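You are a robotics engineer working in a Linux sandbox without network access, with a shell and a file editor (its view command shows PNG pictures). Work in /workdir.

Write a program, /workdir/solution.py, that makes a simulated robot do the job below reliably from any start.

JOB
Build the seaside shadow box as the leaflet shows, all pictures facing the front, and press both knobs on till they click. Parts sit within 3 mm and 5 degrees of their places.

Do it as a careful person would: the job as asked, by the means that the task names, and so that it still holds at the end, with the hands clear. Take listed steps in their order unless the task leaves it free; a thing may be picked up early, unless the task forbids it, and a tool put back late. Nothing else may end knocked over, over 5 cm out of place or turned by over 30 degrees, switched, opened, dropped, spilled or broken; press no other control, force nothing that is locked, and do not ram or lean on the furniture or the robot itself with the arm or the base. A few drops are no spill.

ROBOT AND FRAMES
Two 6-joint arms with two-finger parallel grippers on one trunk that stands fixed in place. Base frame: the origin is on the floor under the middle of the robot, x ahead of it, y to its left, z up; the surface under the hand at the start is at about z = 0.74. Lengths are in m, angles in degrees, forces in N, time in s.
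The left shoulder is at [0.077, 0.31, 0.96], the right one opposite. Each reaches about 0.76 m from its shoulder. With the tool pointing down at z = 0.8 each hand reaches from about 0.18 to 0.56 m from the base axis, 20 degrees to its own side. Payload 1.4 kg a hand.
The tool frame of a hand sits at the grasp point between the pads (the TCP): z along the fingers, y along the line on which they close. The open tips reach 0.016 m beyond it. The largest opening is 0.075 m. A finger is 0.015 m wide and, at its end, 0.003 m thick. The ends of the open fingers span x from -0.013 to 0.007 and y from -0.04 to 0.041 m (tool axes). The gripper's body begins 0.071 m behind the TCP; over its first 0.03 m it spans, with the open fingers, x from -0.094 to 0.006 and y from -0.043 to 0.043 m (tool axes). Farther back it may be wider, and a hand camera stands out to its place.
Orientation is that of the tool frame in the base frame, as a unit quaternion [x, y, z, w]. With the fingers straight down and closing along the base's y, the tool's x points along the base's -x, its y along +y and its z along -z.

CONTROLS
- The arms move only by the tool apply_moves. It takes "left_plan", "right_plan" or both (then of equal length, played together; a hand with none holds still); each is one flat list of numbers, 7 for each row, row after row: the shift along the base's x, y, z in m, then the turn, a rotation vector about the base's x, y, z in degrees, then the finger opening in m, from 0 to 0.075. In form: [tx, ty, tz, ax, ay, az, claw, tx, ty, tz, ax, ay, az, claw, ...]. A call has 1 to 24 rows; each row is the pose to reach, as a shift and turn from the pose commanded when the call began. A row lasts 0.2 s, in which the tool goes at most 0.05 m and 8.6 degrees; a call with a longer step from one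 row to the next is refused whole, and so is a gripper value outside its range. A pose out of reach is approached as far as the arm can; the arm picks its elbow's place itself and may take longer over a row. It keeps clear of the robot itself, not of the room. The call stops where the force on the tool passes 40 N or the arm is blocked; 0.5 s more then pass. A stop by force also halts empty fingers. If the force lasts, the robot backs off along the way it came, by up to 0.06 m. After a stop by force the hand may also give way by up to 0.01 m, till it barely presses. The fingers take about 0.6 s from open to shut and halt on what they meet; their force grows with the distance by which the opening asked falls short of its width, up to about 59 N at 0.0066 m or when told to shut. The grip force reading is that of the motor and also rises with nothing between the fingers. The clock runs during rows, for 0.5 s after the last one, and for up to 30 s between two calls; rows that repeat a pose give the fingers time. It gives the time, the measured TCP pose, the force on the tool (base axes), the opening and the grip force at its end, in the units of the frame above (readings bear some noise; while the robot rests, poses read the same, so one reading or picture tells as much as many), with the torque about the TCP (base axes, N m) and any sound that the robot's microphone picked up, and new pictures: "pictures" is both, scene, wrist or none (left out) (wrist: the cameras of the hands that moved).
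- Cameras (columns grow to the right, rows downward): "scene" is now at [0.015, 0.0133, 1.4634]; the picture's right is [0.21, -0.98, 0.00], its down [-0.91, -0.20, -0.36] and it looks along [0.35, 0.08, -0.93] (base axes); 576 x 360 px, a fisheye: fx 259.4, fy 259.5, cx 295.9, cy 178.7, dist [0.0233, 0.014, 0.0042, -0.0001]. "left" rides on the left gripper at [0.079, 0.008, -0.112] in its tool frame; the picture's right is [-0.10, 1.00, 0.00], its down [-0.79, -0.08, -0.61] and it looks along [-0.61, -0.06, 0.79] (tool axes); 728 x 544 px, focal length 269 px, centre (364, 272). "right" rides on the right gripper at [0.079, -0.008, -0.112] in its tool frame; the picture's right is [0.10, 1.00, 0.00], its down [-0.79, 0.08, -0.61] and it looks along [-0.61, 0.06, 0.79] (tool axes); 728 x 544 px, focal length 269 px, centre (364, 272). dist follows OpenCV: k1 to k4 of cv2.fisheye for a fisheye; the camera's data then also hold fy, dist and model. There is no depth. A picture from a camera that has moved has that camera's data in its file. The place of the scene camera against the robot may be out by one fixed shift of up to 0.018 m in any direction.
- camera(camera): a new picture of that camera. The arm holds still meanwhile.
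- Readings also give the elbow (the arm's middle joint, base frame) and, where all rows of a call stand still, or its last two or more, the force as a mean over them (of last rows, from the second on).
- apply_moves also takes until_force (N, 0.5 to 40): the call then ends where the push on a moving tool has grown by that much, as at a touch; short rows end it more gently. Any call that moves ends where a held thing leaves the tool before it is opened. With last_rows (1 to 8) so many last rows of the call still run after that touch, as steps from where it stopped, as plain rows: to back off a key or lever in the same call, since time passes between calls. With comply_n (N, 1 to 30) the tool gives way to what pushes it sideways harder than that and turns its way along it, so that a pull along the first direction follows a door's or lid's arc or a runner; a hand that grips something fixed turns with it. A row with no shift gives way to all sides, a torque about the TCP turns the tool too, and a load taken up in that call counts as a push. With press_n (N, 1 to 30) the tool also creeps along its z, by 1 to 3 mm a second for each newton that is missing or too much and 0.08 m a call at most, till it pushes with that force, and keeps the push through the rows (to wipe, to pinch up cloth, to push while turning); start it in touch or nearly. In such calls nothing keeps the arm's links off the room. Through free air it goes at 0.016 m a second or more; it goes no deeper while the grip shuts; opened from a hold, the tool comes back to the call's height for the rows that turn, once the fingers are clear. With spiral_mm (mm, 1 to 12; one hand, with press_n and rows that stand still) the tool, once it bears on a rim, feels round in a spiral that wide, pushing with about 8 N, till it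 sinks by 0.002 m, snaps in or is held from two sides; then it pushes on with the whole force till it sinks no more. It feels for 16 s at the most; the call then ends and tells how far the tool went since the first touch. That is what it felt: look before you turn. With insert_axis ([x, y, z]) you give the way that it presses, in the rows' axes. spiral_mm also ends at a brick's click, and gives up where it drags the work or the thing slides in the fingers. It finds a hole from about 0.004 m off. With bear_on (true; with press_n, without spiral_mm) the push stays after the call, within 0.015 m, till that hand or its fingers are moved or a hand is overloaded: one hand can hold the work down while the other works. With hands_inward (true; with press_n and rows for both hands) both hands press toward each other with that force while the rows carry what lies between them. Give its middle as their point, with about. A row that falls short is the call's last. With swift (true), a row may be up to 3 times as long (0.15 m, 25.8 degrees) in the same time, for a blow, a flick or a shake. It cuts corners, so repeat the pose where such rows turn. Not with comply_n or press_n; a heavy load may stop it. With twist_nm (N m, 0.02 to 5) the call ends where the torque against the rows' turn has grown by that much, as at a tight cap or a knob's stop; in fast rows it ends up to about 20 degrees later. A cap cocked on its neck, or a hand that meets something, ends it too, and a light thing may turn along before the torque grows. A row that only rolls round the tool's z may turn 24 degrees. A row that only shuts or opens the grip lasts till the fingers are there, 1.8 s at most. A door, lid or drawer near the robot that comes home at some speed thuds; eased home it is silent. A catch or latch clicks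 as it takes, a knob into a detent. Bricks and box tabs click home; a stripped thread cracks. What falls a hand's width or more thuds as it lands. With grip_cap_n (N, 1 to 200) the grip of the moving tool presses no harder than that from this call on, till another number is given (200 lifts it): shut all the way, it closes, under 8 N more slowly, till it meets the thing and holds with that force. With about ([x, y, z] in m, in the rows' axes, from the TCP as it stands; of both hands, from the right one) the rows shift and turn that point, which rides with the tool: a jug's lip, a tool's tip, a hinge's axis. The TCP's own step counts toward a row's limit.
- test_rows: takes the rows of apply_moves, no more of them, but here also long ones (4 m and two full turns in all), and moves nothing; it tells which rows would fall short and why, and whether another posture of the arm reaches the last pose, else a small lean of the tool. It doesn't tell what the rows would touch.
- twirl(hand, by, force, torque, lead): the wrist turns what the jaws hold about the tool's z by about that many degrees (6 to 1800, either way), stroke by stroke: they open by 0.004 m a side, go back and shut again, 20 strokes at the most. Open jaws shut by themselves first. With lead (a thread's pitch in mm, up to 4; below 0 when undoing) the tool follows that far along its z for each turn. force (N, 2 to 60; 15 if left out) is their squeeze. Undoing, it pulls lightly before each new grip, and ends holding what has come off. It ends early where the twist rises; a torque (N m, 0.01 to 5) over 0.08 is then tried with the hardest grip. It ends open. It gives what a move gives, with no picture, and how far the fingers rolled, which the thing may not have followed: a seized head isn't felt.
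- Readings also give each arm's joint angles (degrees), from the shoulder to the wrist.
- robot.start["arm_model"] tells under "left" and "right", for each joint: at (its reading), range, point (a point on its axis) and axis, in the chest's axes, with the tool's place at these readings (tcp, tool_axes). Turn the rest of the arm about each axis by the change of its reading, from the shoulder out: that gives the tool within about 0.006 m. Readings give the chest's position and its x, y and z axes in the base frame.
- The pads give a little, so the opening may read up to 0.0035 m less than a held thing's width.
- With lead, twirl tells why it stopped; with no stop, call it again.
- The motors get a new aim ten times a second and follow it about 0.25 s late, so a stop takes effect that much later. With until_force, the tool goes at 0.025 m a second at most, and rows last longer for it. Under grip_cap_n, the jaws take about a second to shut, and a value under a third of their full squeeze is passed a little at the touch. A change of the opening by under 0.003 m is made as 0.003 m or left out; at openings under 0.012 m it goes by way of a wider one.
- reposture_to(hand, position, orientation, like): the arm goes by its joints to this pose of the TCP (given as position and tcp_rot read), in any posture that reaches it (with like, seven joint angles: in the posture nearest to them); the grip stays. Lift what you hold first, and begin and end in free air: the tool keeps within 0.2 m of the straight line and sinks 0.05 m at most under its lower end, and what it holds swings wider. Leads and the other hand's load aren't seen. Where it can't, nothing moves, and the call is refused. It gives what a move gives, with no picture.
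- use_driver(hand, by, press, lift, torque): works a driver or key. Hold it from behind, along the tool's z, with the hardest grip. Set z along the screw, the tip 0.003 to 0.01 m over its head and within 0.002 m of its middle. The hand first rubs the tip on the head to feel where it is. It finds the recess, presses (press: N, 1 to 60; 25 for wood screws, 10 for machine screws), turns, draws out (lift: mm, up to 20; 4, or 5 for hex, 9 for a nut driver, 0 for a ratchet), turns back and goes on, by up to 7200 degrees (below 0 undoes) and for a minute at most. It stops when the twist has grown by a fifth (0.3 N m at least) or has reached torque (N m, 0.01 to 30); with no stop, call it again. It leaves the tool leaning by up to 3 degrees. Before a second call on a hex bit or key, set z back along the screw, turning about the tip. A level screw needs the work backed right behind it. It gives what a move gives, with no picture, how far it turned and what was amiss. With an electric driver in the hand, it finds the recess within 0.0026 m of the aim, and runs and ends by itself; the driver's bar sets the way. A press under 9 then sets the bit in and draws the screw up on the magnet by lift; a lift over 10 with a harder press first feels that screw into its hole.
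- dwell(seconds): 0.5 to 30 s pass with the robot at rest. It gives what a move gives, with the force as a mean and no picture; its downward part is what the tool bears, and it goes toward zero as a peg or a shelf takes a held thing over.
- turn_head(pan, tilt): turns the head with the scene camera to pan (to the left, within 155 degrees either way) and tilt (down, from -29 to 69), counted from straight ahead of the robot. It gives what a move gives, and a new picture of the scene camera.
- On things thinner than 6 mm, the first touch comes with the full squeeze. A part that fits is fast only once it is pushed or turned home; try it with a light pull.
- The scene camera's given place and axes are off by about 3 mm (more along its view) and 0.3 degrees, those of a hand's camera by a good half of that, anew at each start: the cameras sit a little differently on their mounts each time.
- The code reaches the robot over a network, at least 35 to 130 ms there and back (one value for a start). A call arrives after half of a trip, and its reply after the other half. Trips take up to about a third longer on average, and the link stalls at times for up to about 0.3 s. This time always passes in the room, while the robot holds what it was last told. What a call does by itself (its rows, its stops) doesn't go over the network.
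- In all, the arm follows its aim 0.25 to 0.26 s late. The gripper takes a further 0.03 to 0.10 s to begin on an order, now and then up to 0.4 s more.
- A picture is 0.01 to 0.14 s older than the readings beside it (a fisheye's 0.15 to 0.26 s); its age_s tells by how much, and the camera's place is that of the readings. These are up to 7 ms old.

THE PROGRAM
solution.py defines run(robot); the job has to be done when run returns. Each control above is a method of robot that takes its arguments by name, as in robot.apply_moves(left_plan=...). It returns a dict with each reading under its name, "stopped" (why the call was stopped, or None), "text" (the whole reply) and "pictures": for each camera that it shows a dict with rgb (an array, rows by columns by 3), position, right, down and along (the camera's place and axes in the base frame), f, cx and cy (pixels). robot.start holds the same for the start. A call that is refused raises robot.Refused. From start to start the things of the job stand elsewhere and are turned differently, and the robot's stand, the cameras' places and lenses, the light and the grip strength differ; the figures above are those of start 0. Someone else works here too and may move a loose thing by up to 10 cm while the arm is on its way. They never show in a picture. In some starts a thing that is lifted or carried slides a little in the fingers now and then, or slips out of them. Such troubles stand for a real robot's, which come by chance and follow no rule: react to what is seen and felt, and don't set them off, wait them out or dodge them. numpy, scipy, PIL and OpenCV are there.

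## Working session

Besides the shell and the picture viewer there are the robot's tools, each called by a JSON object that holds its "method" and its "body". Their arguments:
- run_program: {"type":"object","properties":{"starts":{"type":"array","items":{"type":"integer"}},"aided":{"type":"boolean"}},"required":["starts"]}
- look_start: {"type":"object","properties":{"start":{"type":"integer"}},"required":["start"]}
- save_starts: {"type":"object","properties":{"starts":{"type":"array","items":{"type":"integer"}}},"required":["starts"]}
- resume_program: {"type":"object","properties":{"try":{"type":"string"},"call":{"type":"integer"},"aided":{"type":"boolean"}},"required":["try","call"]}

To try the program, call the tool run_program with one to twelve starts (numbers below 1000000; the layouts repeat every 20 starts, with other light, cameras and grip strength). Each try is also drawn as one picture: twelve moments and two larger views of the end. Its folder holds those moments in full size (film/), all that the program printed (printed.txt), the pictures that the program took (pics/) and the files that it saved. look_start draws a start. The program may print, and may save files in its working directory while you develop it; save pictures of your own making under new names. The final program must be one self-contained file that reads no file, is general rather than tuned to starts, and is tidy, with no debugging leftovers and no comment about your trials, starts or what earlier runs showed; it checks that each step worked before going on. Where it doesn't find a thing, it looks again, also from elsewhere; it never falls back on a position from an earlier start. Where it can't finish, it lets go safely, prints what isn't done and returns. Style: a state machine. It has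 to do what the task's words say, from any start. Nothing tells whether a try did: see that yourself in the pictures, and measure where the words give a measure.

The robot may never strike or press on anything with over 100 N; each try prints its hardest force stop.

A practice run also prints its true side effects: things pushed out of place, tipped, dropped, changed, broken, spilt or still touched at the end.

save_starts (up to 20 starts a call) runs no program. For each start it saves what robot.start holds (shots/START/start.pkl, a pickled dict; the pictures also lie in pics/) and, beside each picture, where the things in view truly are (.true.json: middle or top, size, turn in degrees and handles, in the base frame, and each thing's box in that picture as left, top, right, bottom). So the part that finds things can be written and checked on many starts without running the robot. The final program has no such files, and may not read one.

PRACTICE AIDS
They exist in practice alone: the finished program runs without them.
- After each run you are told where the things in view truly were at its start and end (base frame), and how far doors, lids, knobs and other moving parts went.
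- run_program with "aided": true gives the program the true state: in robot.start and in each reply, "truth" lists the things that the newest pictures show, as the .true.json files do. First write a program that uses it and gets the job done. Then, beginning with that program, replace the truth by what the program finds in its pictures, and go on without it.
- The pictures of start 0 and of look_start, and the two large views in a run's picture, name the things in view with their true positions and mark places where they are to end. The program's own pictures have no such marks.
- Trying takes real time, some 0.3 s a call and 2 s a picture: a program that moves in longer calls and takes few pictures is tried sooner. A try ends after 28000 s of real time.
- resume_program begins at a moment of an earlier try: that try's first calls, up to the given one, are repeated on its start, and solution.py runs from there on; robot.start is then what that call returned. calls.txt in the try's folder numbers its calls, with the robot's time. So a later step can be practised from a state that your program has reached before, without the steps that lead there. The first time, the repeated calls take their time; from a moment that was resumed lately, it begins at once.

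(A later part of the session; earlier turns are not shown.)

```bash
cd /workdir; cat src/72_fitting.py src/75_crew.py
```

```text
# ---------------------------------------------------------------------------
# Lowering a held part into a slot or onto pins
# ---------------------------------------------------------------------------
class Fitting:
    """A held part's way down to a seat on a base. It meets the base at the height entry and starts at hover."""
    # Presses, each as newtons down and newtons of sway, for a part that is caught at the mouth or farther in.
    AT_MOUTH = ((2, 0.6), (2, 1.3), (3, 2.0), (4, 2.4))
    INSIDE = (None, (3, 0.0), (5, 1.0), (8, 1.5), (11, 1.5))
    MOUTH, GIVE = 4.5 * MM, 0.25 * MM

    def __init__(self, arm, part, base, seat, entry, hover):
        self.arm, self.part, self.base, self.seat, self.entry, self.hover = arm, part, base, seat, entry, hover

    def aim(self, height, offset=(0, 0)):
        """The tool's pose that holds the part that high above the seat, and so many mm beside it."""
        return shift(z=height) @ self.base.pose() @ self.seat @ at(*offset) @ inverse(self.part.local)

    def foot(self):
        return self.part.local[:3, 3]

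    def errors(self):
        """How far each corner of the part's sole is from its place."""
        return apply(inverse(self.base.pose() @ self.seat) @ self.part.pose(), self.part.sole) - self.part.sole

    def height(self):
        return self.errors()[:, 2].mean()

    def astray(self):
        return np.abs(self.errors()[:, :2]).max()

    def guided(self):
        """Whether a panel is so far down between the posts that it runs in their grooves."""
        return self.entry > 0.05 and self.height() < self.entry - 0.03

    def engaged(self):
        return self.guided() or (self.errors()[:, 2].max() < self.entry - self.MOUTH and self.astray() < 3.5 * MM)

    def seated(self):
        return self.engaged() and self.height() < self.part.short

    def approach(self):
        """Brings the part to just above the mouth, from below or from above."""
        arm, near = self.arm, self.entry + 6 * MM
        if self.height() < near:
            arm.rise(near - self.errors()[:, 2].min(), pace=0.005)
        else:
            arm.settle(self.aim(self.hover), self.foot(), sigmas((2, 2, 6), 1.5), 3)
            if np.abs(arm.error(self.aim(self.hover), self.foot())[0][:3]).max() > 0.012:
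                raise Trouble(f"something is in the way of the {self.part.name}")
            arm.glide([self.aim(near)], pace=0.006)

    def enter(self, offset):
        """Lines the part up finely and sets it into the mouth."""
        self.arm.settle(self.aim(self.entry + 4 * MM, offset), self.foot(), self.part.tolerance, 6)
        self.arm.step_to(self.aim(self.entry - 3 * MM, offset), self.foot(), self.part.tolerance, free=False)

    def lower(self, offset):
        """Lowers the part step by step. Where it catches it is pressed, gently at first, and worked about."""
        lowest, stalls = self.height(), 0
        while lowest > 0.5 * MM and (self.guided() or self.astray() < 5 * MM):
            inside = lowest < self.entry - self.MOUTH
            presses = self.INSIDE[:2 if lowest < self.part.short + 0.5 * MM else None] if inside else self.AT_MOUTH
            if stalls >= len(presses):
                break
            if presses[stalls]:
                self.arm.push(self.aim(lowest, (0, 0) if inside else offset), self.foot(), *presses[stalls])
                reached = self.height() + self.GIVE * presses[stalls][0]
            else:
                goal = self.aim(lowest - (0.015 if lowest > 0.018 else 0.006))
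                self.arm.step_to(goal, self.foot(), self.part.tolerance * (1, 1, 0.4, 1, 1, 1), free=False)
                reached = self.height()
            lowest, stalls = (reached, 0) if reached < lowest - 1.5 * MM else (lowest, stalls + 1)
        self.arm.relax()

    def square(self):
        """Stands a seated plate upright in the play of its socket, by turning it about its foot."""
        beside = self.part.pose()[:3, 3] - (self.base.pose() @ self.seat)[:3, 3]
        self.arm.settle(shift(*beside) @ self.aim(0), self.foot(), sigmas(3, (0.5, 3, 3)), 3, free=False)


# ---------------------------------------------------------------------------
# Both arms together: looking at things, getting to them, taking hold of them
# ---------------------------------------------------------------------------
class Crew:
    """The arms, the cameras, and what is believed of the things on the table."""

    def __init__(self, robot):
        self.robot, self.belief = robot, Belief()
        self.arms = {side: Arm(robot, self.belief, side) for side in ("left", "right")}
        self.head = self.belief.add(Thing("head camera", None, None, np.eye(4)), sigmas(10, 0.3))
        self.kit = Kit(self.belief)
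        self.plan = Planner(self.kit, self.arms)

    def other(self, arm):
        return next(other for other in self.arms.values() if other is not arm)

    def load(self, arm):
        return next((part for part in self.kit.parts if part.parent is arm.tool), None)

    def held(self):
        """The part that is in either hand, if any."""
        return next(filter(None, map(self.load, self.arms.values())), None)

    def free_first(self, arms):
        return sorted(arms, key=lambda arm: self.load(arm) is not None)

    def screens(self):
        return [item for arm in self.arms.values() for item in arm.items() + arm.links()] + [TRUNK]

    def snap(self, arm):
        """A new view from a hand's camera, taken at rest and together with the readings of both arms."""
        reply = arm.send([], pictures="wrist")
        self.other(arm).note(reply)
        return View(self.belief, hand_picture(reply["pictures"][arm.side]), arm.camera, self.screens)

    def overview(self, pan, tilt):
        """A new view from the scene camera."""
        picture, place = overhead_picture(self.robot.turn_head(pan=pan, tilt=tilt)["pictures"]["scene"])
        self.belief.put(self.head, None, place, sigmas(10, 0.3))
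        return View(self.belief, picture, self.head)

    def views(self):
        """Views of the whole table: from the head at several gazes, then from each free hand."""
        for gaze in ((0, 58), (15, 62), (-15, 62), (0, 48)):
            yield self.overview(*gaze)
        for arm in self.arms.values():
            for y in (0.3, 0.05):
                if not self.load(arm) and self.visit(arm, self.plan.overlooks(arm, (0.4, y * arm.outward, TABLE_Z))):
                    yield self.snap(arm)
            self.park(arm)

    def study(self, view, anchor, without=None):
        """Fits the belief to the things that stand on the table, the anchor first. Gives each one's Match."""
        things, unused = self.kit.things(), (without, self.kit.leaflet, self.kit.pane, self.held())
        aside = [thing for thing in things if thing in unused]
        return view.study([anchor] + [thing for thing in things if thing not in (anchor, *aside)], aside)

    def locate(self, view, anchor, without=None):
        """Studies a hand camera's view. Gives a merit: 0 if the anchor is not in it, over 1 if all matches well.

        If things match poorly, the hand may be farther off than was thought, or the anchor may have been moved.
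        """
        before = self.belief.state()
        best = 0, before
        for attempt in range(3):
            self.belief.restore(before)
            if attempt == 1:
                self.belief.loosen(view.camera.parent, sigmas(5, 1.5))
            if attempt == 2 and not self.kit.seek(view, anchor, anchor.pose()[:3, 3], 0.12):
                break
            matches = self.study(view, anchor, without)
            match = witnessed(matches, anchor)
            merit = match.seen * (match.share + overall(matches) - 0.1 * attempt)
            best = max(best, (merit, self.belief.state()), key=by_first)
            if match.clear and overall(matches) >= 0.5:
                break
        self.belief.restore(best[1])
        return best[0]

    def look(self, arm, anchor, without=None):
        """A studied view from a hand's camera, and whether the anchor is in it.

        A picture that surprises may show the arm or a thing still on its way, so it is taken again.
        """
        before, expected = self.belief.state(), inverse(arm.pose()) @ anchor.pose()
        view = self.snap(arm)
        merit = self.locate(view, anchor, without)
        if merit < 0.95 or not within(inverse(arm.pose()) @ anchor.pose(), expected, 0.01, 3):
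            self.belief.restore(before)
            view = self.snap(arm)
            merit = self.locate(view, anchor, without)
        return view, merit > 0

    def spot(self, view, part):
        """Fits one part to a view, and gives its Match. A loose part is searched for if it has been moved."""
        others = [thing for thing in self.kit.things() if thing is not part]
        if part.parent is None:
            self.belief.loosen(part, flat(1.5, 0.1 if part in self.kit.knobs else 1))
            match = view.study([part], others, axis=np.array([0, 0, 1.0]))[part]
            if not match.clear and self.kit.seek(view, part, part.pose()[:3, 3], 0.12):
                match = view.study([part], others)[part]
            return match
        own = view.camera is self.arms[part.side].camera
        if part is self.kit.pane and own:
            return Match()
        if part is self.held() and part.upright:
            return view.study([part], others, 0)[part] if own else self.spot_held(view, part, others)
        match = view.study([part], others, None, (part.parent if part is self.held() else part).pose()[:3, 1])[part]
        if match.count and not match.clear and part in self.kit.cutouts and part.parent is self.kit.box:
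            return self.fit_lean(view, part) or match
        return match

    def spot_held(self, view, plate, others):
        """Fits a plate in the other hand to a view. If it matches poorly, it may have slid down between the pads."""
        before, axis = self.belief.state(), plate.parent.pose()[:3, 1]
        best = 0, Match(), before
        for slide in (None, 0, 4 * MM, 8 * MM, 12 * MM):
            self.belief.restore(before)
            plate.local = plate.local @ shift(z=-(slide or 0))
            match = view.study([plate], others, None if slide is None else 0, axis)[plate]
            flush = abs(plate.local[1, 1]) > np.cos(np.radians(3.5))
            if match.seen and flush and (match.clear or not slide):
                best = max(best, (match.share - 0.1 * bool(slide), match, self.belief.state()), key=by_first)
            if best[0] > 0.72:
                break
        self.belief.restore(best[2])
        return best[1]

    def fit_lean(self, view, cutout):
        """Fits a cutout that may stand upright in its socket, lean on a wall of it, or be wedged in it.

        Gives its Match if that is a clear one.
        """
        others = [thing for thing in self.kit.things() if thing is not cutout]
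        before = self.belief.state()
        best = 0, None, before
        for angles in ((0, 2.5, -2.5, 5, -5), (8, -8, 11, -11, 14, -14)):
            for angle in angles * (best[0] == 0):
                self.belief.restore(before)
                self.belief.put(cutout, self.kit.box, cutout.seat @ turn("x", angle), IN_SLOT)
                self.belief.loosen(cutout, sigmas((0, 0.1, 0.2), 0) * max(abs(angle) - 5, 0))
                match = view.study([cutout], others, 0)[cutout]
                merit = match.share * match.clear - 0.03 * (angle != 0)
                best = max(best, (merit, match, self.belief.state()), key=by_first)
        self.belief.restore(best[2])
        return best[1]

    def sight(self, arm, thing):
        """Looks at a thing, or at what it stands in, and makes sure that it is there."""
        base = thing.parent or thing
        if base in self.kit.parts:
            view, _ = self.look(arm, self.kit.nearest(base.pose()[:3, 3]), base)
            found = self.spot(view, base).seen
        else:
            view, found = self.look(arm, base)
        if not found:
            raise Trouble(f"the {thing.name} is not in sight")
        return view

    def find_fingers(self, arm, view):
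        """Fits the camera's place on the hand to the outline of the open fingers."""
        arm.tool.mesh = arm.fingers()
        close_up = View(self.belief, view.picture, arm.camera, lambda: arm.items()[2:])
        return close_up.study([arm.tool], self.kit.things(), doubt=3)[arm.tool].seen

    def reach(self, arm, goal, opening=None):
        """Takes a hand to a pose if there is a way that is clear of the room and of the other arm. Tells whether."""
        part, other = self.load(arm), self.other(arm)
        if within(arm.pose(), goal, 0.001, 0.3) and opening in (None, arm.opening):
            return True
        probes = with_load(part, part.local) if part else hand_probes(max(arm.opening, opening or 0))
        company = other.balls(other.joints.angles)
        room = min(0.04, apart(arm.balls(arm.joints.angles), company) - 0.005)
        if apart(arm.balls(arm.solve(goal)[0]), company) > room:
            for path in itertools.islice(arm.routes(goal, self.plan.obstacles(arm, [part]), probes), 12):
                if all(apart(arm.balls(angles), company) > room for angles in path):
                    arm.drive(path, opening=opening, rest=2)
                    return True
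        return False

    def visit(self, arm, goals):
        """Takes a hand to the first of some poses that it can reach. Tells whether there was one."""
        return any(self.reach(arm, goal) for goal in itertools.islice(goals, 6))

    def parked(self, arm):
        return gap(arm.pose(), arm.berth)[0] < 0.04

    def park(self, *arms):
        """Draws arms back beside their shoulders. An arm that bars the way is drawn back too."""
        for arm in self.free_first(arms) + self.free_first(self.arms.values()) * 2:
            if not self.parked(arm) and not all(map(self.parked, arms)):
                self.reach(arm, arm.berth)
        if not all(map(self.parked, arms)):
            raise Trouble("there is no clear way back for the hands")

    def travel(self, arm, goal, opening=None):
        """Takes a hand to a pose; the other arm is parked if it is in the way."""
        if not self.reach(arm, goal, opening):
            self.park(self.other(arm))
            if not self.reach(arm, goal, opening):
                raise Trouble(f"there is no clear way for the {arm.side} hand")

    def creep(self, arm, step, enough):
        """Moves a hand straight up or down, as far as it reaches, till the clearance round it is enough."""
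        part, height = self.load(arm), 0
        probes = with_load(part, part.local) if part else hand_probes(arm.opening)
        obstacles = self.plan.obstacles(arm, [part])
        while abs(height) < 0.3 and not enough(obstacles.clearance(shift(z=height) @ arm.pose(), probes)):
            if arm.solve(shift(z=height + step) @ arm.pose())[1] < 1:
                break
            height += step
        if height:
            arm.rise(height, pace=0.005)

    def back_off(self, arm):
        if not self.parked(arm):
            self.creep(arm, 0.01, lambda clearance: clearance > 0.02)

    def let_go(self, arm):
        if arm.opening == 0:
            arm.jaws(arm.width + 0.012)
        if self.load(arm):
            self.belief.attach(self.load(arm), None)

    def take_hold(self, arm, thing, grip, lift, thickness, opening):
        """Closes the hand on a thing at a grip in its frame. Gives False if the thing has moved away meanwhile."""
        aimed = thing.pose() @ grip
        self.travel(arm, shift(z=lift) @ aimed, opening)
        self.sight(arm, thing)
        if not within(thing.pose() @ grip, aimed, 0.012, 8):
            return False
        aimed, across = thing.pose() @ grip, (opening - thickness) / MM / 9
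        arm.settle(shift(z=lift) @ aimed, PINCH, sigmas((3, across, 6), 1.5), 4)
        arm.glide([shift(z=0.002) @ aimed], pace=0.006)
        if arm.error(aimed, PINCH)[0][2] < -0.011:
            arm.rise(lift)
            raise Trouble(f"the fingers have come down on something by the {thing.name}")
        self.sight(arm, thing)
        if not within(thing.pose() @ grip, aimed, 0.006, 6):
            arm.rise(lift)
            return False
        for higher in (0, 2.5 * MM):
            arm.settle(shift(z=higher) @ thing.pose() @ grip, PINCH, sigmas((1.5, 0.7, 1.5), (1.0, 1.5, 0.7)), 6)
            arm.jaws(0.0)
            if arm.holds(thickness):
                return True
            closed = arm.width
            arm.jaws(opening)
            self.sight(arm, thing)
            if closed < thickness or not within(thing.pose() @ grip, aimed, 0.006, 6):
                break
        raise Trouble(f"the fingers closed to {closed / MM:.1f} mm on the {thing.name}")

    def loosen_in_hand(self, part, mm, degrees):
        """The held part may have slid in the fingers by so much, along and about the tool's axes."""
        self.belief.loosen(part, sigmas(mm, degrees), inverse(part.local) @ shift(*PINCH))

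    def post_watcher(self, fitting):
        """Brings the free hand's camera to where it sees the face of the held plate. Tells whether it does."""
        watcher = self.other(fitting.arm)
        posts = iter(self.plan.lookouts(watcher, fitting.arm, fitting.part, fitting.aim(0)))
        for _ in range(3):
            if self.visit(watcher, posts):
                view, found = self.look(watcher, fitting.base)
                if found and self.spot(view, fitting.part).seen:
                    return True
        return False

    def check(self, fitting, eyes):
        """Looks at a part and its base with the cameras of some arms. Gives the part's Match in each picture."""
        matches = []
        for arm in eyes:
            view, found = self.look(arm, fitting.base, fitting.part)
            if found:
                matches.append(self.spot(view, fitting.part))
        if not matches:
            raise Trouble(f"the {fitting.base.name} is not in sight")
        return matches
```

```bash
cd /workdir; cat src/60_arm.py; sed -n 95,125p src/70_plan.py; grep -n "CUTOUTS\|SOCKET" -A0 src/40_parts.py; sed -n '/^CUTOUTS/,/^}/p' src/40_parts.py
```

```text
# ---------------------------------------------------------------------------
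# Moving an arm
# ---------------------------------------------------------------------------
class Trouble(Exception):
    """A step did not work out."""


class Obstacles:
    """The bounding boxes of some (mesh, pose) items."""
    FAR = 0.04

    def __init__(self, items):
        solids = [(inverse(T @ middle), half) for mesh, T in items for middle, half in mesh.solids]
        self.frames = np.array([frame for frame, _ in solids]).reshape(-1, 4, 4)
        self.halves = np.array([half for _, half in solids]).reshape(-1, 3)

    def distances(self, points, chosen=slice(None)):
        frames = self.frames[chosen]
        local = points @ frames[:, :3, :3].transpose(0, 2, 1) + frames[:, None, :3, 3]
        beyond = np.abs(local) - self.halves[chosen, None]
        return np.linalg.norm(np.maximum(beyond, 0), axis=2) + np.minimum(beyond.max(2), 0)

    def clearance(self, T, probes):
        """The least gap, up to FAR, between the boxes and balls (x, y, z, radius) given in the frame T."""
        points = apply(T, probes[:, :3])
        low, high = points.min(0), points.max(0)
        frames = self.frames
        middles = -(frames[:, None, :3, 3] @ frames[:, :3, :3])[:, 0]
        extents = (self.halves[:, None] @ np.abs(frames[:, :3, :3]))[:, 0] + self.FAR + probes[:, 3].max()
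        near = ((middles + extents > low) & (middles - extents < high)).all(1)
        return min((self.distances(points, near) - probes[:, 3]).min(initial=self.FAR), self.FAR)


class Arm:
    """One arm. All poses that it is given are true ones, as the belief has them."""
    OFFSETS = np.radians([0.5, 0.6, 0.6, 3, 2.5, 3.5])
    SLACK = sigmas(1.2, 0.35)
    FRICTION = np.array([0.13, 0.5, 0.2, 0.15, 0.24, 0.18])
    SCATTER, LEAST_STEP = np.radians([0.1, 0.14, 0.18, 0.16, 0.12, 0.13]), 0.06
    STIFFNESS, WIDEST = np.radians([80, 80, 80, 11, 10, 10]), 0.075

    def __init__(self, robot, belief, side):
        self.robot, self.belief, self.side, self.chain = robot, belief, side, Chain(robot.start, side)
        self.outward = 1 if side == "left" else -1
        self.berth = shift(0.186, 0.48 * self.outward, 0.99) @ turn("z", 55 * self.outward) @ DOWN
        self.shoulder = belief.add(Thing("shoulder", None, None, np.eye(4)), sigmas(25, 0.05))
        self.joints = belief.add(Joints(self.chain, self.shoulder), self.OFFSETS)
        self.tool = belief.add(Thing("hand", None, self.joints, np.eye(4)), self.SLACK)
        # Whatever the joints' offsets, the position reads about right on the table ahead of the shoulder.
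        self.joints.read(shift(0.38, 0.31 * self.outward, 0.8) @ DOWN)
        belief.tell(belief.slopes(self.joints)[:3], np.zeros(3), np.full(3, 2.5 * MM))
        self.clicks = 0
        self.note(robot.start)
        shot = robot.start["pictures"][side]
        self.lens, mount = hand_picture(shot).lens, inverse(self.joints.reading) @ camera_pose(shot)
        self.camera = belief.add(Thing("camera", None, self.tool, mount), sigmas(1.5, 0.2))
        self.command, self.opening = self.joints.reading, self.width
        self.friction, self.sag = self.FRICTION, np.zeros(6)

    def pose(self):
        return self.tool.pose()

    def items(self):
        return hand_items(self.pose(), self.width)

    def fingers(self):
        return Mesh().add(FINGER, shift(y=self.width / 2)).add(FINGER, MIRROR @ shift(y=self.width / 2))

    def links(self):
        """The forearm and the wrist, as rough bars."""
        bars, places = [], apply(self.shoulder.local, self.joints.places)
        for a, b in zip(places[1:5], places[2:6]):
            length = np.linalg.norm(b - a)
            axis = np.cross((0, 0, 1), b - a)
            lean = rotation(axis / (np.linalg.norm(axis) + 1e-9) * np.arccos((b - a)[2] / length))
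            bars.append((Mesh().block((-42, 42), (-42, 42), (-30, length / MM + 30), CHARCOAL), pose(a, lean)))
        return bars

    def balls(self, angles):
        """Balls (x, y, z, radius) that outline the arm from the elbow on, at these joint readings."""
        places = apply(self.shoulder.local, self.chain.forward(angles + self.joints.offsets)[1])
        spine, hand = np.vstack([np.linspace(places[2], places[3], 7), places[4:]]), hand_probes(self.opening)
        hand = np.vstack([hand[hand[:, 3] == 0][::5], hand[hand[:, 3] > 0]])
        return np.vstack([np.c_[spine, np.full(len(spine), 0.05)],
                          np.c_[apply(self.place(angles), hand[:, :3]), hand[:, 3]]])

    def holds(self, thickness):
        return self.opening == 0 and thickness - 3.6 * MM < self.width < thickness + 1.5 * MM

    def note(self, reply):
        """Takes in the readings of a reply. What was known of the arm's give fades as it moves."""
        side = self.side
        reading = pose(reply[side + "_position"], Rotation.from_quat(reply[side + "_tcp_rot"]).as_matrix())
        distance, angle = gap(reading, self.joints.reading)
        travel = distance / 0.25 + angle / 60
        share = np.exp(-travel)
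        self.tool.local = nudge(share * step_of(self.tool.local))
        self.belief.fade(self.tool, share, self.SLACK)
        self.belief.loosen(self.joints, self.OFFSETS * 0.03 * np.sqrt(travel))
        self.joints.read(reading)
        self.width = reply[side + "_width"]
        self.clicks += any(sound in reply["text"] for sound in ("snap", "click"))

    def solve(self, poses):
        """Joint readings at which the tool truly has these poses, and the degrees to spare."""
        return self.chain.solve(inverse(self.shoulder.local) @ poses @ inverse(self.tool.local), self.joints.offsets)

    def place(self, angles):
        """The tool's true pose at these joint readings."""
        return self.shoulder.local @ self.chain.forward(angles + self.joints.offsets)[0] @ self.tool.local

    def send(self, commands, opening=None, rest=1, pace=0.03, **options):
        """Plays commanded poses, with rows put between them as needed, and holds the last one. Gives the reply."""
        self.opening = min(self.opening if opening is None else opening, self.WIDEST)
        rows = []
        for a, b in zip([self.command, *commands], commands):
            count = max(1, int(np.ceil(max(np.divide(gap(a, b), (pace, 6))))))
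            rows += [blend(a, b, (k + 1) / count) for k in range(count)]
        rows += [rows[-1] if rows else self.command] * rest
        for first in range(0, len(rows), 22):
            chunk, origin = rows[first:first + 22], self.command
            plan = [[*(T[:3, 3] - origin[:3, 3]), *np.degrees(arc_between(origin, T)), self.opening] for T in chunk]
            reply = self.robot.apply_moves(**{self.side + "_plan": np.ravel(plan).tolist()}, **options)
            self.note(reply)
            self.command = chunk[-1]
            if reply["stopped"] or "out of reach" in reply["text"]:
                self.note(self.robot.dwell(seconds=1.0))
                self.command = self.aim(self.joints.angles)
                raise Trouble(f"the {self.side} arm was stopped: {reply['stopped'] or 'out of reach'}")
        return reply

    def eased(self, path):
        """A path of joint readings with more put between them where the elbow, nearly straight, has to go slowly."""
        rows = []
        for a, b in zip([self.joints.angles, *path], path):
            rate = np.interp(min(a[2], b[2]), (30, 55), (2, 6))
            rows += list(np.linspace(a, b, 2 + int(abs(b[2] - a[2]) / rate))[1:])
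        return rows

    def drive(self, path, free=True, lead=0.0, **options):
        """Goes through joint readings, commanding each joint ahead by a lead and by what its friction holds back.

        A joint that is to stay is commanded to the middle of its friction band. In free air, the
        error that remains tells how wide the bands are and where they lie.
        """
        reached, ways, commands = self.joints.angles, np.zeros(6), []
        for angles in self.eased(path):
            moving = np.abs(angles - reached) > self.LEAST_STEP
            ways = np.where(moving, np.sign(angles - reached), ways)
            reached = np.where(moving, angles, reached)
            commands.append(self.aim(reached + lead + ways * self.friction))
        self.send(commands, **options)
        if free:
            short = np.clip(reached - self.joints.angles, -1, 1)
            self.sag = np.clip(self.sag + 0.3 * short * ((ways != 0) | (np.abs(short) > 0.3)), -2.5, 2.5)
            self.friction = np.clip(self.friction + 0.1 * np.clip(short, -0.4, 0.4) * ways,
                                    0.5 * self.FRICTION, 2 * self.FRICTION)

    def aim(self, angles):
        """The pose to command for these joint angles, given how the joints sag."""
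        return self.chain.forward(np.clip(angles + self.sag, *(self.chain.limits + (0.5, -0.5)).T))[0]

    def lead(self, points, forces):
        """The degrees by which the soft joints are deflected when the hand exerts forces at points (base frame)."""
        here = self.pose()
        force, torque = np.sum(forces, 0), np.cross(np.subtract(points, here[:3, 3]), forces).sum(0)
        return self.joints.slopes.T @ np.r_[force @ here[:3, :3], torque @ here[:3, :3]] / self.STIFFNESS

    def glide(self, poses, pace=0.01, **options):
        """Goes straight from pose to pose."""
        path = []
        for a, b in zip([self.pose(), *poses], poses):
            count = max(1, int(np.ceil(max(np.divide(gap(a, b), (pace, 4))))))
            path += [blend(a, b, (k + 1) / count) for k in range(count)]
        self.drive(self.solve(path)[0], **options)

    def rise(self, height, **options):
        self.glide([shift(z=height) @ self.pose()], **options)

    def error(self, goal, point):
        """The step that would bring a point of the tool to the goal, and that point's step for a radian of each joint.

        Both are given in level axes: along the fingers' faces, across them, and up.
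        """
        here, along = self.pose(), np.cross(goal[:3, 1], (0, 0, 1))
        along /= np.linalg.norm(along)
        axes = np.array([along, np.cross((0, 0, 1), along), (0, 0, 1)])
        step = np.r_[axes @ (apply(goal, point) - apply(here, point)), axes @ arc_between(here, goal)]
        return step, adjoint(inverse(pose(apply(here, point), axes.T)) @ self.joints.pose()) @ self.joints.slopes

    def step_to(self, goal, point, tolerance, **options):
        """One small move toward the goal. As each joint that moves adds some scatter, only the useful ones do."""
        step, slopes = self.error(goal, point)
        step, slopes, best = step / tolerance, slopes / tolerance[:, None], (np.inf, None)
        for used in list(itertools.product((0, 1), repeat=6))[1:]:
            change = np.linalg.lstsq(slopes * used, step, rcond=None)[0]
            change *= np.degrees(np.abs(change)) > self.LEAST_STEP
            scatter = (slopes * self.SCATTER * (change != 0)) ** 2
            cost = ((step - slopes @ change) ** 2).sum() + 0.5 * scatter.sum() + 1e3 * (not change.any())
            best = min(best, (cost, np.degrees(change)), key=by_first)
        self.drive([self.joints.angles + best[1]], **options)

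    def settle(self, goal, point, tolerance, tries=8, **options):
        """Corrects the arm until a point of the tool is within a tolerance of where it would be at the goal."""
        for _ in range(tries):
            if (np.abs(self.error(goal, point)[0]) < tolerance).all():
                return
            self.step_to(goal, point, tolerance, **options)

    def push(self, goal, point, newtons, sway=0.0):
        """Presses a point of the tool straight down, by deflecting the joints from where they would be at a goal.

        With sway, a level force meanwhile winds outward to that many newtons, which works a caught part loose.
        """
        turns = np.linspace(0, 2, 15)[:15 * (sway > 0)]
        winding = sway * (0.4 + 0.3 * turns) * np.exp(2j * np.pi * turns)
        angles, commands = self.solve(goal)[0], []
        for level in (0, 0, *winding, 0):
            lead = self.lead([apply(self.pose(), point)], [(level.real, level.imag, -newtons)])
            commands.append(self.aim(angles + lead + np.clip(lead, -self.friction, self.friction)))
        self.send(commands, rest=2, pace=0.015 if sway else 0.008)

    def tow(self, track, held, sole):
        """Slides a gripped thing along a track. The joints lead by what the friction under its sole takes."""
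        newtons = 3.5
        for first in range(0, len(track) - 1, 4):
            leg = track[first:first + 5]
            feet, ways = apply(leg[0], sole), apply(leg[-1], sole) - apply(leg[0], sole)
            unit = self.lead(feet, ways / (np.linalg.norm(ways, axis=1)[:, None] + 0.3 * MM) / len(sole))
            goals = [shift(z=-2 * MM) @ T @ held for T in leg[1:]]
            self.glide(goals, pace=0.004, free=False, lead=newtons * unit)
            short, torques = self.solve(goals[-1])[0] - self.joints.angles, unit * self.STIFFNESS
            newtons = np.clip(newtons + 0.6 * short @ torques / (unit @ torques + 0.05), 1, 8)
        self.relax()

    def relax(self):
        """Stops pushing: the joints are commanded to where they are."""
        self.drive([self.joints.angles], free=False, pace=0.008)

    def jaws(self, opening):
        self.send([], opening, rest=4)

    def exits(self, end, obstacles, probes, room):
        """Clear ways up and in from a pose, each as its cost, its joint readings and the gap at its far end."""
        radius = self.chain.radius(end)
        inward = self.chain.to_wrist(end) * (-1, -1, 0) / radius
        needed, found = min(obstacles.clearance(end, probes) - 1.5 * MM, room), []
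        for lift, pull, power in itertools.product((0, 0.03, 0.06, 0.1, 0.15), (0, 0.04, 0.09), (2, 0.7)):
            if (power < 1 and not (lift and pull)) or pull > max(radius - 0.14, 0):
                continue
            shares = np.linspace(0, 1, 2 + int((lift + pull) / 0.015))
            steps = np.outer(shares ** power, inward * pull) + np.outer(shares, (0, 0, lift))
            path, spare = self.solve([shift(*step) @ end for step in steps])
            path = np.clip(path, *(self.chain.limits + (1, -1)).T)
            gaps = [obstacles.clearance(self.place(angles), probes) for angles in path]
            if min(gaps) >= needed:
                stretch = np.maximum(np.minimum(spare[0], (14, 3)) - spare.min(), 0) @ (0.012, 0.06)
                cost = lift + 1.3 * pull + 10 * max(room - gaps[-1], 0) + stretch
                found.append((cost, list(path), gaps[-1] - 1.5 * MM))
        return found

    def routes(self, goal, obstacles, probes, room=0.022):
        """Clear ways to the goal, as joint readings, the shortest first. A way may rise and draw in at either end."""
        def crossing(a, b, gaps):
            ends = self.place(a), self.place(b)
            distance, angle = gap(*ends)
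            path = np.linspace(a, b, 2 + int(max(distance / 0.02, angle / 5, np.abs(b - a).max() / 5)))
            for T in map(self.place, path):
                needed = min(room, *(near + 0.1 * gap(T, end)[0] for near, end in zip(gaps, ends)))
                if obstacles.clearance(T, probes) < needed:
                    return None
            return list(path)

        pairs = itertools.product(*(self.exits(end, obstacles, probes, room) for end in (self.pose(), goal)))
        for (_, first, near), (_, last, far) in sorted(pairs, key=lambda pair: pair[0][0] + pair[1][0]):
            middle = crossing(first[-1], last[-1], (near, far))
            if middle:
                yield first[1:] + middle + last[::-1]


        items = [thing.item() for thing in self.kit.things() if thing not in without] + [TABLE, TRUNK]
        if self.homes:
            items.append((NEIGHBOURS, self.homes[self.kit.boards["right"]]))
        for other in self.arms.values():
            if arm is not None and other is not arm:
                items += other.items() + other.links()
        return Obstacles(items)

    def front(self):
        """How near to the robot the box may come: the table's edge lies a little before the boards."""
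        return max(0.18, np.mean([apply(home, (0, -0.14, 0))[0] for home in self.homes.values()]) - 0.055)

    def floor(self, mover):
        riders = self.kit.with_riders(mover)
        items = [thing.item() for thing in self.kit.things() if thing not in riders]
        return Floor(items, self.front() if mover is self.kit.box else 0)

    def opening(self, part, tool, lift):
        """The opening that leaves the most room on both sides of the fingers, on their way up from a part."""
        obstacles = self.obstacles(without=[part])

        def tightness(extra):
            hand = hand_probes(part.thickness + extra)
            outside = min(obstacles.clearance(shift(z=z) @ tool, hand) for z in np.linspace(0, lift, 4))
            return 2 / extra + 1 / max(outside, 0.1 * MM)

        return part.thickness + min((RELEASE_GAP, 12 * MM, PICK_GAP, 24 * MM), key=tightness)

    def pick_options(self, part, least=2.0, move=np.eye(4), grips=None):
        """For each grip, the cost of taking the part (moved, if a move is given), the grip to use, and the lift."""
        arm, obstacles, options = self.arms[part.side], self.obstacles(without=[part]), []
5:BOARD_TOP, FLOOR_TOP, POST_TOP, PIN_TOP, LID_THICKNESS, SOCKET_DEPTH = 7.0, 12.0, 103.0, 118.5, 5.8, 8.6
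--
152:CUTOUTS = {
--
173:    for name, (_, length, _, (x, y), _, _) in CUTOUTS.items():
174:        add_socket(mesh, x, y, FLOOR_TOP, length, SOCKET_DEPTH,
CUTOUTS = {
    "surf": (breakers(128, 7, 25, 4.5, (165, 205, 200), WHITE, 60), 60, (-62, -105), (0, -36), 12.5, (-18, 0, 18)),
    "beach huts": (huts_mesh(), 30, (85, -105), (-36, -17), 27, (0,)),
    "boat": (boat_mesh(), 18, (85, -50), (38, -17), 32, (0,)),
    "wave": (breakers(132, 6, 36, 4.5, NAVY, (130, 170, 215), 76), 76, (-62, -50), (0, 1), 19, (-11, 0, 5, 11)),
    "pier": (pier_mesh(), 38, (-75, 10), (-32, 19), 37, (-12,)),
    "lighthouse": (lighthouse_mesh(), 22, (95, 10), (48, 21), 54, (0,)),
    "big wheel": (wheel_mesh(), 26, (15, 10), (4, 37), 60, (0,)),
}
```

```bash
cd /workdir; cat dev/mkres.py; cat dev/dbg.py; sed -n '/^def wheel_mesh/,/^def /p;/^def add_socket/,/^def /p' src/40_parts.py
```

```text
"""usage: mkres.py RUN CALL [STATE] : writes /tmp/res.py that resumes from the state logged at that call"""
import sys,pickle,glob,base64,json
d=glob.glob(f'/workdir/runs/*{sys.argv[1]}')[-1];S=pickle.load(open(d+'/snaps.pkl','rb'))
s=[s for s in S['states'] if s['call']==int(sys.argv[2])];print([x['state'] for x in s]);s=s[-1]
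if len(sys.argv)>3: s['state']=sys.argv[3]
s['start']=dict(S['start'],pictures={c:json.load(open(f'{d}/pics/000_{c}.json')) for c in('left','right')})
open('/tmp/res.py','w').write('RESUME = %r\n'%base64.b64encode(pickle.dumps(s)).decode())


# ---- development logging (not part of the final program) ----
import pickle, time, traceback
np.set_printoptions(precision=1, suppress=True, linewidth=200)
LOG = open("log.txt", "w"); SNAPS = []; CALLS = [0]; TRUTH = {}; T0 = time.time(); STATES = []
def log(*a):
    LOG.write("%4d %4.0f " % (CALLS[0], time.time() - T0) + " ".join(str(x) for x in a) + "\n"); LOG.flush()
def f3(v, k=1000, n=1): return "(" + " ".join("%.*f" % (n, x * k) for x in v) + ")"
def f6(s): return f3(s[:3]) + f3(np.degrees(s[3:]), 1)
TNAME = {"box": "shadow box frame", "surf": "surf cutout", "beach huts": "beach hut cutout", "boat": "boat cutout", "wave": "wave cutout", "pier": "pier cutout", "lighthouse": "lighthouse cutout", "big wheel": "big wheel cutout", "left side panel": "striped side panel", "right side panel": "striped side panel", "sky": "sky panel", "pane": "clear pane", "front knob": "corner knob", "back knob": "corner knob"}
def vs_truth(thing):
    c = [t for t in TRUTH.get("now", []) if t["name"] == TNAME.get(thing.name, thing.name)]
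    if not c: return ""
    k = thing.mesh.packed().corners; p = apply(thing.pose(), (k.min(0) + k.max(0)) / 2)
    t = min(c, key=lambda t: np.linalg.norm(p - t["centre"]))
    return "err" + f3(p - t["centre"], 1000, 0) + " y%.1f t%.0f/%d" % (wrap(heading(thing.pose()) - t["yaw"], 180), tilt(thing.pose()), t["tilt"])
class Spy:
    def __init__(s, robot): s.r = robot; s.start = robot.start; s.Refused = robot.Refused
    def __getattr__(s, name):
        f = getattr(s.r, name)
        def call(**k):
            rep = f(**k); CALLS[0] += 1
            if "left_contact_force" in rep: TRUTH["reply"] = {k: v for k, v in rep.items() if k != "pictures"}
            if rep.get("pictures") and "truth" in rep: TRUTH["now"] = rep["truth"]
            extra = [l for l in rep.get("text", "").split("\n") if not l.startswith(("left_", "right_", "time", "chest", "head", "left joints", "right joints", "stops so", "taken"))]
            if any(extra): log("   TEXT", extra)
            if rep.get("pictures"): TRUTH["shot"] = {c: {k: v for k, v in p.items() if k != "rgb"} for c, p in rep["pictures"].items()}
            return rep
        return call
def snapshot(job):
    b = job.belief; idx = {id(t): i for i, t in enumerate(b.things)}
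    return dict(spread=b.spread.copy(), things=[{k: (idx.get(id(v)) if k == "parent" else v) for k, v in vars(t).items() if k in ("parent", "local", "offsets", "reading", "angles", "places", "slopes")} for t in b.things],
                unknown=[idx[id(t)] for t in job.kit.unknown], eyes=[a.side for a in job.eyes], borrowed={idx[id(t)]: v for t, v in job.borrowed.items()}, holders={idx[id(p)]: p.holder for p in job.kit.parts}, fitting=job.fitting and (job.fitting.arm.side, idx[id(job.fitting.part)], idx[id(job.fitting.base)], job.fitting.seat, job.fitting.entry, job.fitting.hover), todo=[idx[id(t)] for t in job.todo], homes={idx[id(t)]: v for t, v in job.plan.homes.items()},
                arms={s: {k: v for k, v in vars(a).items() if k in ("mount", "command", "opening", "width", "sag", "friction", "clicks")} for s, a in job.arms.items()},
                job={k: v for k, v in vars(job).items() if isinstance(v, (int, float, tuple, np.ndarray, str)) or v is None}, mover=idx.get(id(job.mover)), part=idx.get(id(job.part)), pinched=[idx[id(t)] for t in job.pinched], call=CALLS[0])
def unsnap(job, s):
    b = job.belief; b.spread = s["spread"].copy()
    for t, v in zip(b.things, s["things"]):
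        vars(t).update(v); t.parent = None if v["parent"] is None else b.things[v["parent"]]
    job.eyes = [job.arms[k] for k in s["eyes"]]; job.borrowed = {b.things[i]: v for i, v in s["borrowed"].items()}
    for i, v in s["holders"].items(): b.things[i].holder = v
    f = s["fitting"]
    job.kit.unknown[:] = [b.things[i] for i in s["unknown"]]; job.todo = [b.things[i] for i in s["todo"]]
    job.plan.homes = {b.things[i]: v for i, v in s["homes"].items()}
    for k, a in job.arms.items(): vars(a).update(s["arms"][k])
    vars(job).update(s["job"]); job.mover = None if s["mover"] is None else b.things[s["mover"]]
    job.part = None if s.get("part") is None else b.things[s["part"]]; job.pinched = [b.things[i] for i in s.get("pinched", [])]
    job.fitting = f and Fitting(job.arms[f[0]], b.things[f[1]], b.things[f[2]], *f[3:])
def wrap_method(cls, name, after=None, before=None):
    f = getattr(cls, name)
    def g(self, *a, **k):
        c = before(self, *a, **k) if before else None
        r = f(self, *a, **k)
        if after: after(self, r, c, *a, **k)
        return r
    g.__name__ = name; setattr(cls, name, g)
JOB = []
def post_snap(job, view, c, *a):
    s = snapshot(job); s.update(shot=TRUTH.get("shot"), steps=[], truth=TRUTH.get("now")); SNAPS.append(s)
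wrap_method(Crew, "snap", post_snap); wrap_method(Crew, "overview", post_snap)
def relative(view, t): return inverse(view.camera.parent.pose()) @ t.pose() if view.camera.parent else t.pose()
def who(view): return "look#%d%s" % (len(SNAPS) - 1, list(SNAPS[-1]["shot"])[0][0].upper())
STUDIES = []
wrap_method(Crew, "study", lambda j, m, c, *a, **k: STUDIES.append(m))
def pre_locate(job, view, anchor, without=None):
    STUDIES.clear(); SNAPS[-1]["steps"].append(("locate", anchor.name, without and without.name)); return relative(view, anchor), view.doubt(anchor)
def post_locate(job, r, c, view, t, without=None):
    m = STUDIES[-1]
    log("  " + who(view), t.name, "" if r else "LOST", "/".join("%d:%.2f:%.2f" % (x[t].count, x[t].share, overall(x)) for x in STUDIES), "d%.1f" % c[1], f6(step_of(inverse(c[0]) @ relative(view, t))), vs_truth(t),
        "BAD:" + ",".join("%s %d:%.2f" % (o.name, x.count, x.share) for o, x in m.items() if x.missing) if any(x.missing for x in m.values()) else "")
wrap_method(Crew, "locate", post_locate, pre_locate)
def pre_spot(job, view, t):
    SNAPS[-1]["steps"].append(("spot", t.name)); return relative(view, t), view.doubt(t)
def state_of(j):
    f = j.fitting
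    return f6(step_of(inverse(f.base.pose() @ f.seat) @ f.part.pose())) if f and j.todo and f.part is j.todo[0] else ""
def post_spot(job, m, c, view, t):
    log("    spot", t.name, "%d:%.2f d%.1f" % (m.count, m.share, c[1]), f6(step_of(inverse(c[0]) @ relative(view, t))), vs_truth(t), "=>", state_of(job))
wrap_method(Crew, "spot", post_spot, pre_spot)
wrap_method(Kit, "seek", lambda s, r, c, view, thing, *a: log("  seek", thing.name, r, f3(thing.pose()[:3, 3], 1, 3), "%.0f" % heading(thing.pose()), vs_truth(thing)))
def post_settle(a, r, c, goal, point, *x, **k): log("  settle", CALLS[0] - c[0], c[1], "->", f6(a.error(goal, point)[0]))
wrap_method(Arm, "settle", post_settle, lambda a, goal, point, *x, **k: (CALLS[0], f6(a.error(goal, point)[0])))
def forces(a):
    r = TRUTH["reply"]; return "F" + f3(r.get(a.side + "_mean force", r[a.side + "_contact_force"]), 1) + " T" + f3(r[a.side + "_wrist_torque"], 1, 2)
wrap_method(Arm, "jaws", lambda a, r, c, *x, **k: log("  jaws %.1f" % (a.width * 1000), f6(step_of(inverse(c) @ a.pose())), forces(a)), lambda a, *x, **k: a.pose())
wrap_method(Arm, "push", lambda a, r, c, g, p, *x: log("   push", x, state_of(JOB[0]), forces(a)))
wrap_method(Arm, "relax", lambda a, r, c: log("   relax", state_of(JOB[0]), forces(a)))
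wrap_method(Arm, "glide", lambda a, r, c, poses, **k: log("  glide", f6(a.error(poses[-1], (0, 0, 0))[0]), "w%.1f" % (a.width * 1000), forces(a)))
wrap_method(Arm, "step_to", lambda a, r, c, *x, **k: k.get("free") is False and log("   down", state_of(JOB[0]), forces(a)))
DRIVES = []
wrap_method(Arm, "drive", lambda a, r, c, path, **k: DRIVES.append(dict(side=a.side, start=c[0], goal=path[-1], n=len(path), end=a.joints.angles, cmd=a.chain.solve(a.command)[0], sag=c[1], friction=c[2], free=k.get("free", True))), lambda a, *x, **k: (a.joints.angles, a.sag, a.friction))
wrap_method(Crew, "find_fingers", lambda j, r, c, a, v: log("  fingers", r, f6(step_of(inverse(a.mount) @ a.camera.local))))
wrap_method(Crew, "reach", lambda j, r, c, a, goal, *x: log("  reach", a.side, f3(goal[:3, 3], 1, 3), *([f6(a.error(goal, (0, 0, 0))[0]), "q", f3(a.joints.angles, 1, 0), "off", f3(a.joints.offsets, 1), "w%.1f" % (a.width * 1000)] if r else ["NO WAY"])))
wrap_method(Fitting, "lower", lambda f, r, c, o: log("  lowered", o, "h%.1f" % (f.height() * 1000)))
def pre_lean(job, view, t):
    SNAPS[-1]["steps"].append(("fit_lean", t.name))
wrap_method(Crew, "fit_lean", lambda j, r, c, v, t: log("    lean", t.name, f6(step_of(inverse(t.seat) @ t.local)), vs_truth(t)), pre_lean)
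wrap_method(Arm, "__init__", lambda a, r, c, *x: setattr(a, "mount", a.camera.local))
wrap_method(Arm, "tow", lambda a, r, c, track, held, sole: log("  towed", f6(step_of(inverse(track[-1]) @ a.pose() @ inverse(held)))))
def pre_state(name):
    def f(j):
        s = snapshot(j); s["state"] = name; STATES.append(s); p = j.todo[0] if j.todo else None; x = ""
        if name == "pick": x = "x%.0f lean%.0f yaw%.0f" % (apply(j.grip, PINCH)[0] * 1000, np.degrees(np.arcsin(j.grip[2, 0])), heading(j.grip))
        if name == "drag": x = "%s %s %.0f -> %s %.0f" % (j.mover.name, f3(j.mover.pose()[:2, 3], 1, 3), heading(j.mover.pose()), f3(j.goal[:2, 3], 1, 3), heading(j.goal))
        if name == "insert": x = "in hand " + f6(step_of(shift(*-PINCH) @ p.local @ j.grip @ shift(*PINCH))) + " eyes %d" % len(j.eyes)
        if name == "pick": p = j.part
        if name not in ("choose", "prepare"): log("STATE", name, p.name if p else "", x)
        if STOP_AT and (name, p.name if p else "") == STOP_AT: raise KeyboardInterrupt
    return f
STOP_AT = None; RESUME = None
for n in [n for n in "survey calibrate choose arrange prepare make_way drag pick carry put_back insert press poke release inspect review straighten tidy give_up recover".split() if hasattr(Job, n)]:
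    wrap_method(Job, n, None, pre_state(n))
_init = Trouble.__init__
def _t(self, *a): _init(self, *a); log("TROUBLE", *a)
Trouble.__init__ = _t
def run(robot):
    spy = Spy(robot)
    if RESUME:
        spy.start = pickle.loads(__import__("base64").b64decode(RESUME))["start"]
        for p in spy.start["pictures"].values(): p["rgb"] = np.zeros((544, 728, 3), np.uint8)
    job = Job(spy); JOB.append(job)
    try:
        if RESUME:
            s = pickle.loads(__import__("base64").b64decode(RESUME)); unsnap(job, s); CALLS[0] = s["call"]
            job.survey = lambda: getattr(job, s["state"])
        job.run()
    except KeyboardInterrupt: pass
    except Exception: log(traceback.format_exc()); print(traceback.format_exc()[-600:])
    finally:
        log("END todo", [p.name for p in job.todo]); print("left:", len(job.todo), "real %.0f s" % (time.time() - T0))
        pickle.dump(dict(drives=DRIVES, looks=SNAPS, states=STATES, start={k: v for k, v in spy.start.items() if k != "pictures"}), open("snaps.pkl", "wb"))
def wheel_mesh():
    cabins = disc(0, 58, 23.5, 12)
    return plate([tab(26), (disc(0, 58, 29, 24), PALE_BLUE),
                  ([(-19.7, 9.5), (19.7, 9.5), (10.5, 31.5), (-10.5, 31.5)], PALE_BLUE)],
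                 [(stroke((0, 58), (x, 9.5), 2.5), (70, 82, 92)) for x in (-16, 16)]
                 + [(disc(x, z, 3.7, 10), (RED, YELLOW, (125, 75, 165))[k % 3]) for k, (x, z) in enumerate(cabins)]
                 + [(disc(0, 58, 3, 10), RED)])


def side_mesh():
def add_socket(mesh, x, y, z, length, height, colour, floor, slot=4.7, wall=3.0, lead=1.0):
    def ring(grow, level):
        a, b = (length + slot - 4) / 2 + grow, slot / 2 + grow
        return np.array([(u, v, level) for u, v in rectangle(x - a, x + a, y - b, y + b)])

    rings = [ring(wall, z), ring(wall, z + height), ring(lead, z + height), ring(0, z + height - 1.5 * lead),
             ring(0, z + 0.05)]
    up = np.array([0, 0, 1])
    for k, outward in enumerate(np.array([(-1, 0, 0), (0, -1, 0), (1, 0, 0), (0, 1, 0)])):
        for a, b, facing, shade in zip(rings, rings[1:], (outward, up, up, -outward), (0.6, 1, 0.92, 0.42)):
            mesh.face([a[k - 1], a[k], b[k], b[k - 1]], colour, facing, shade)
    mesh.face(rings[-1], floor, up, 0.7).fill(np.vstack(rings))


def post_mesh():
```

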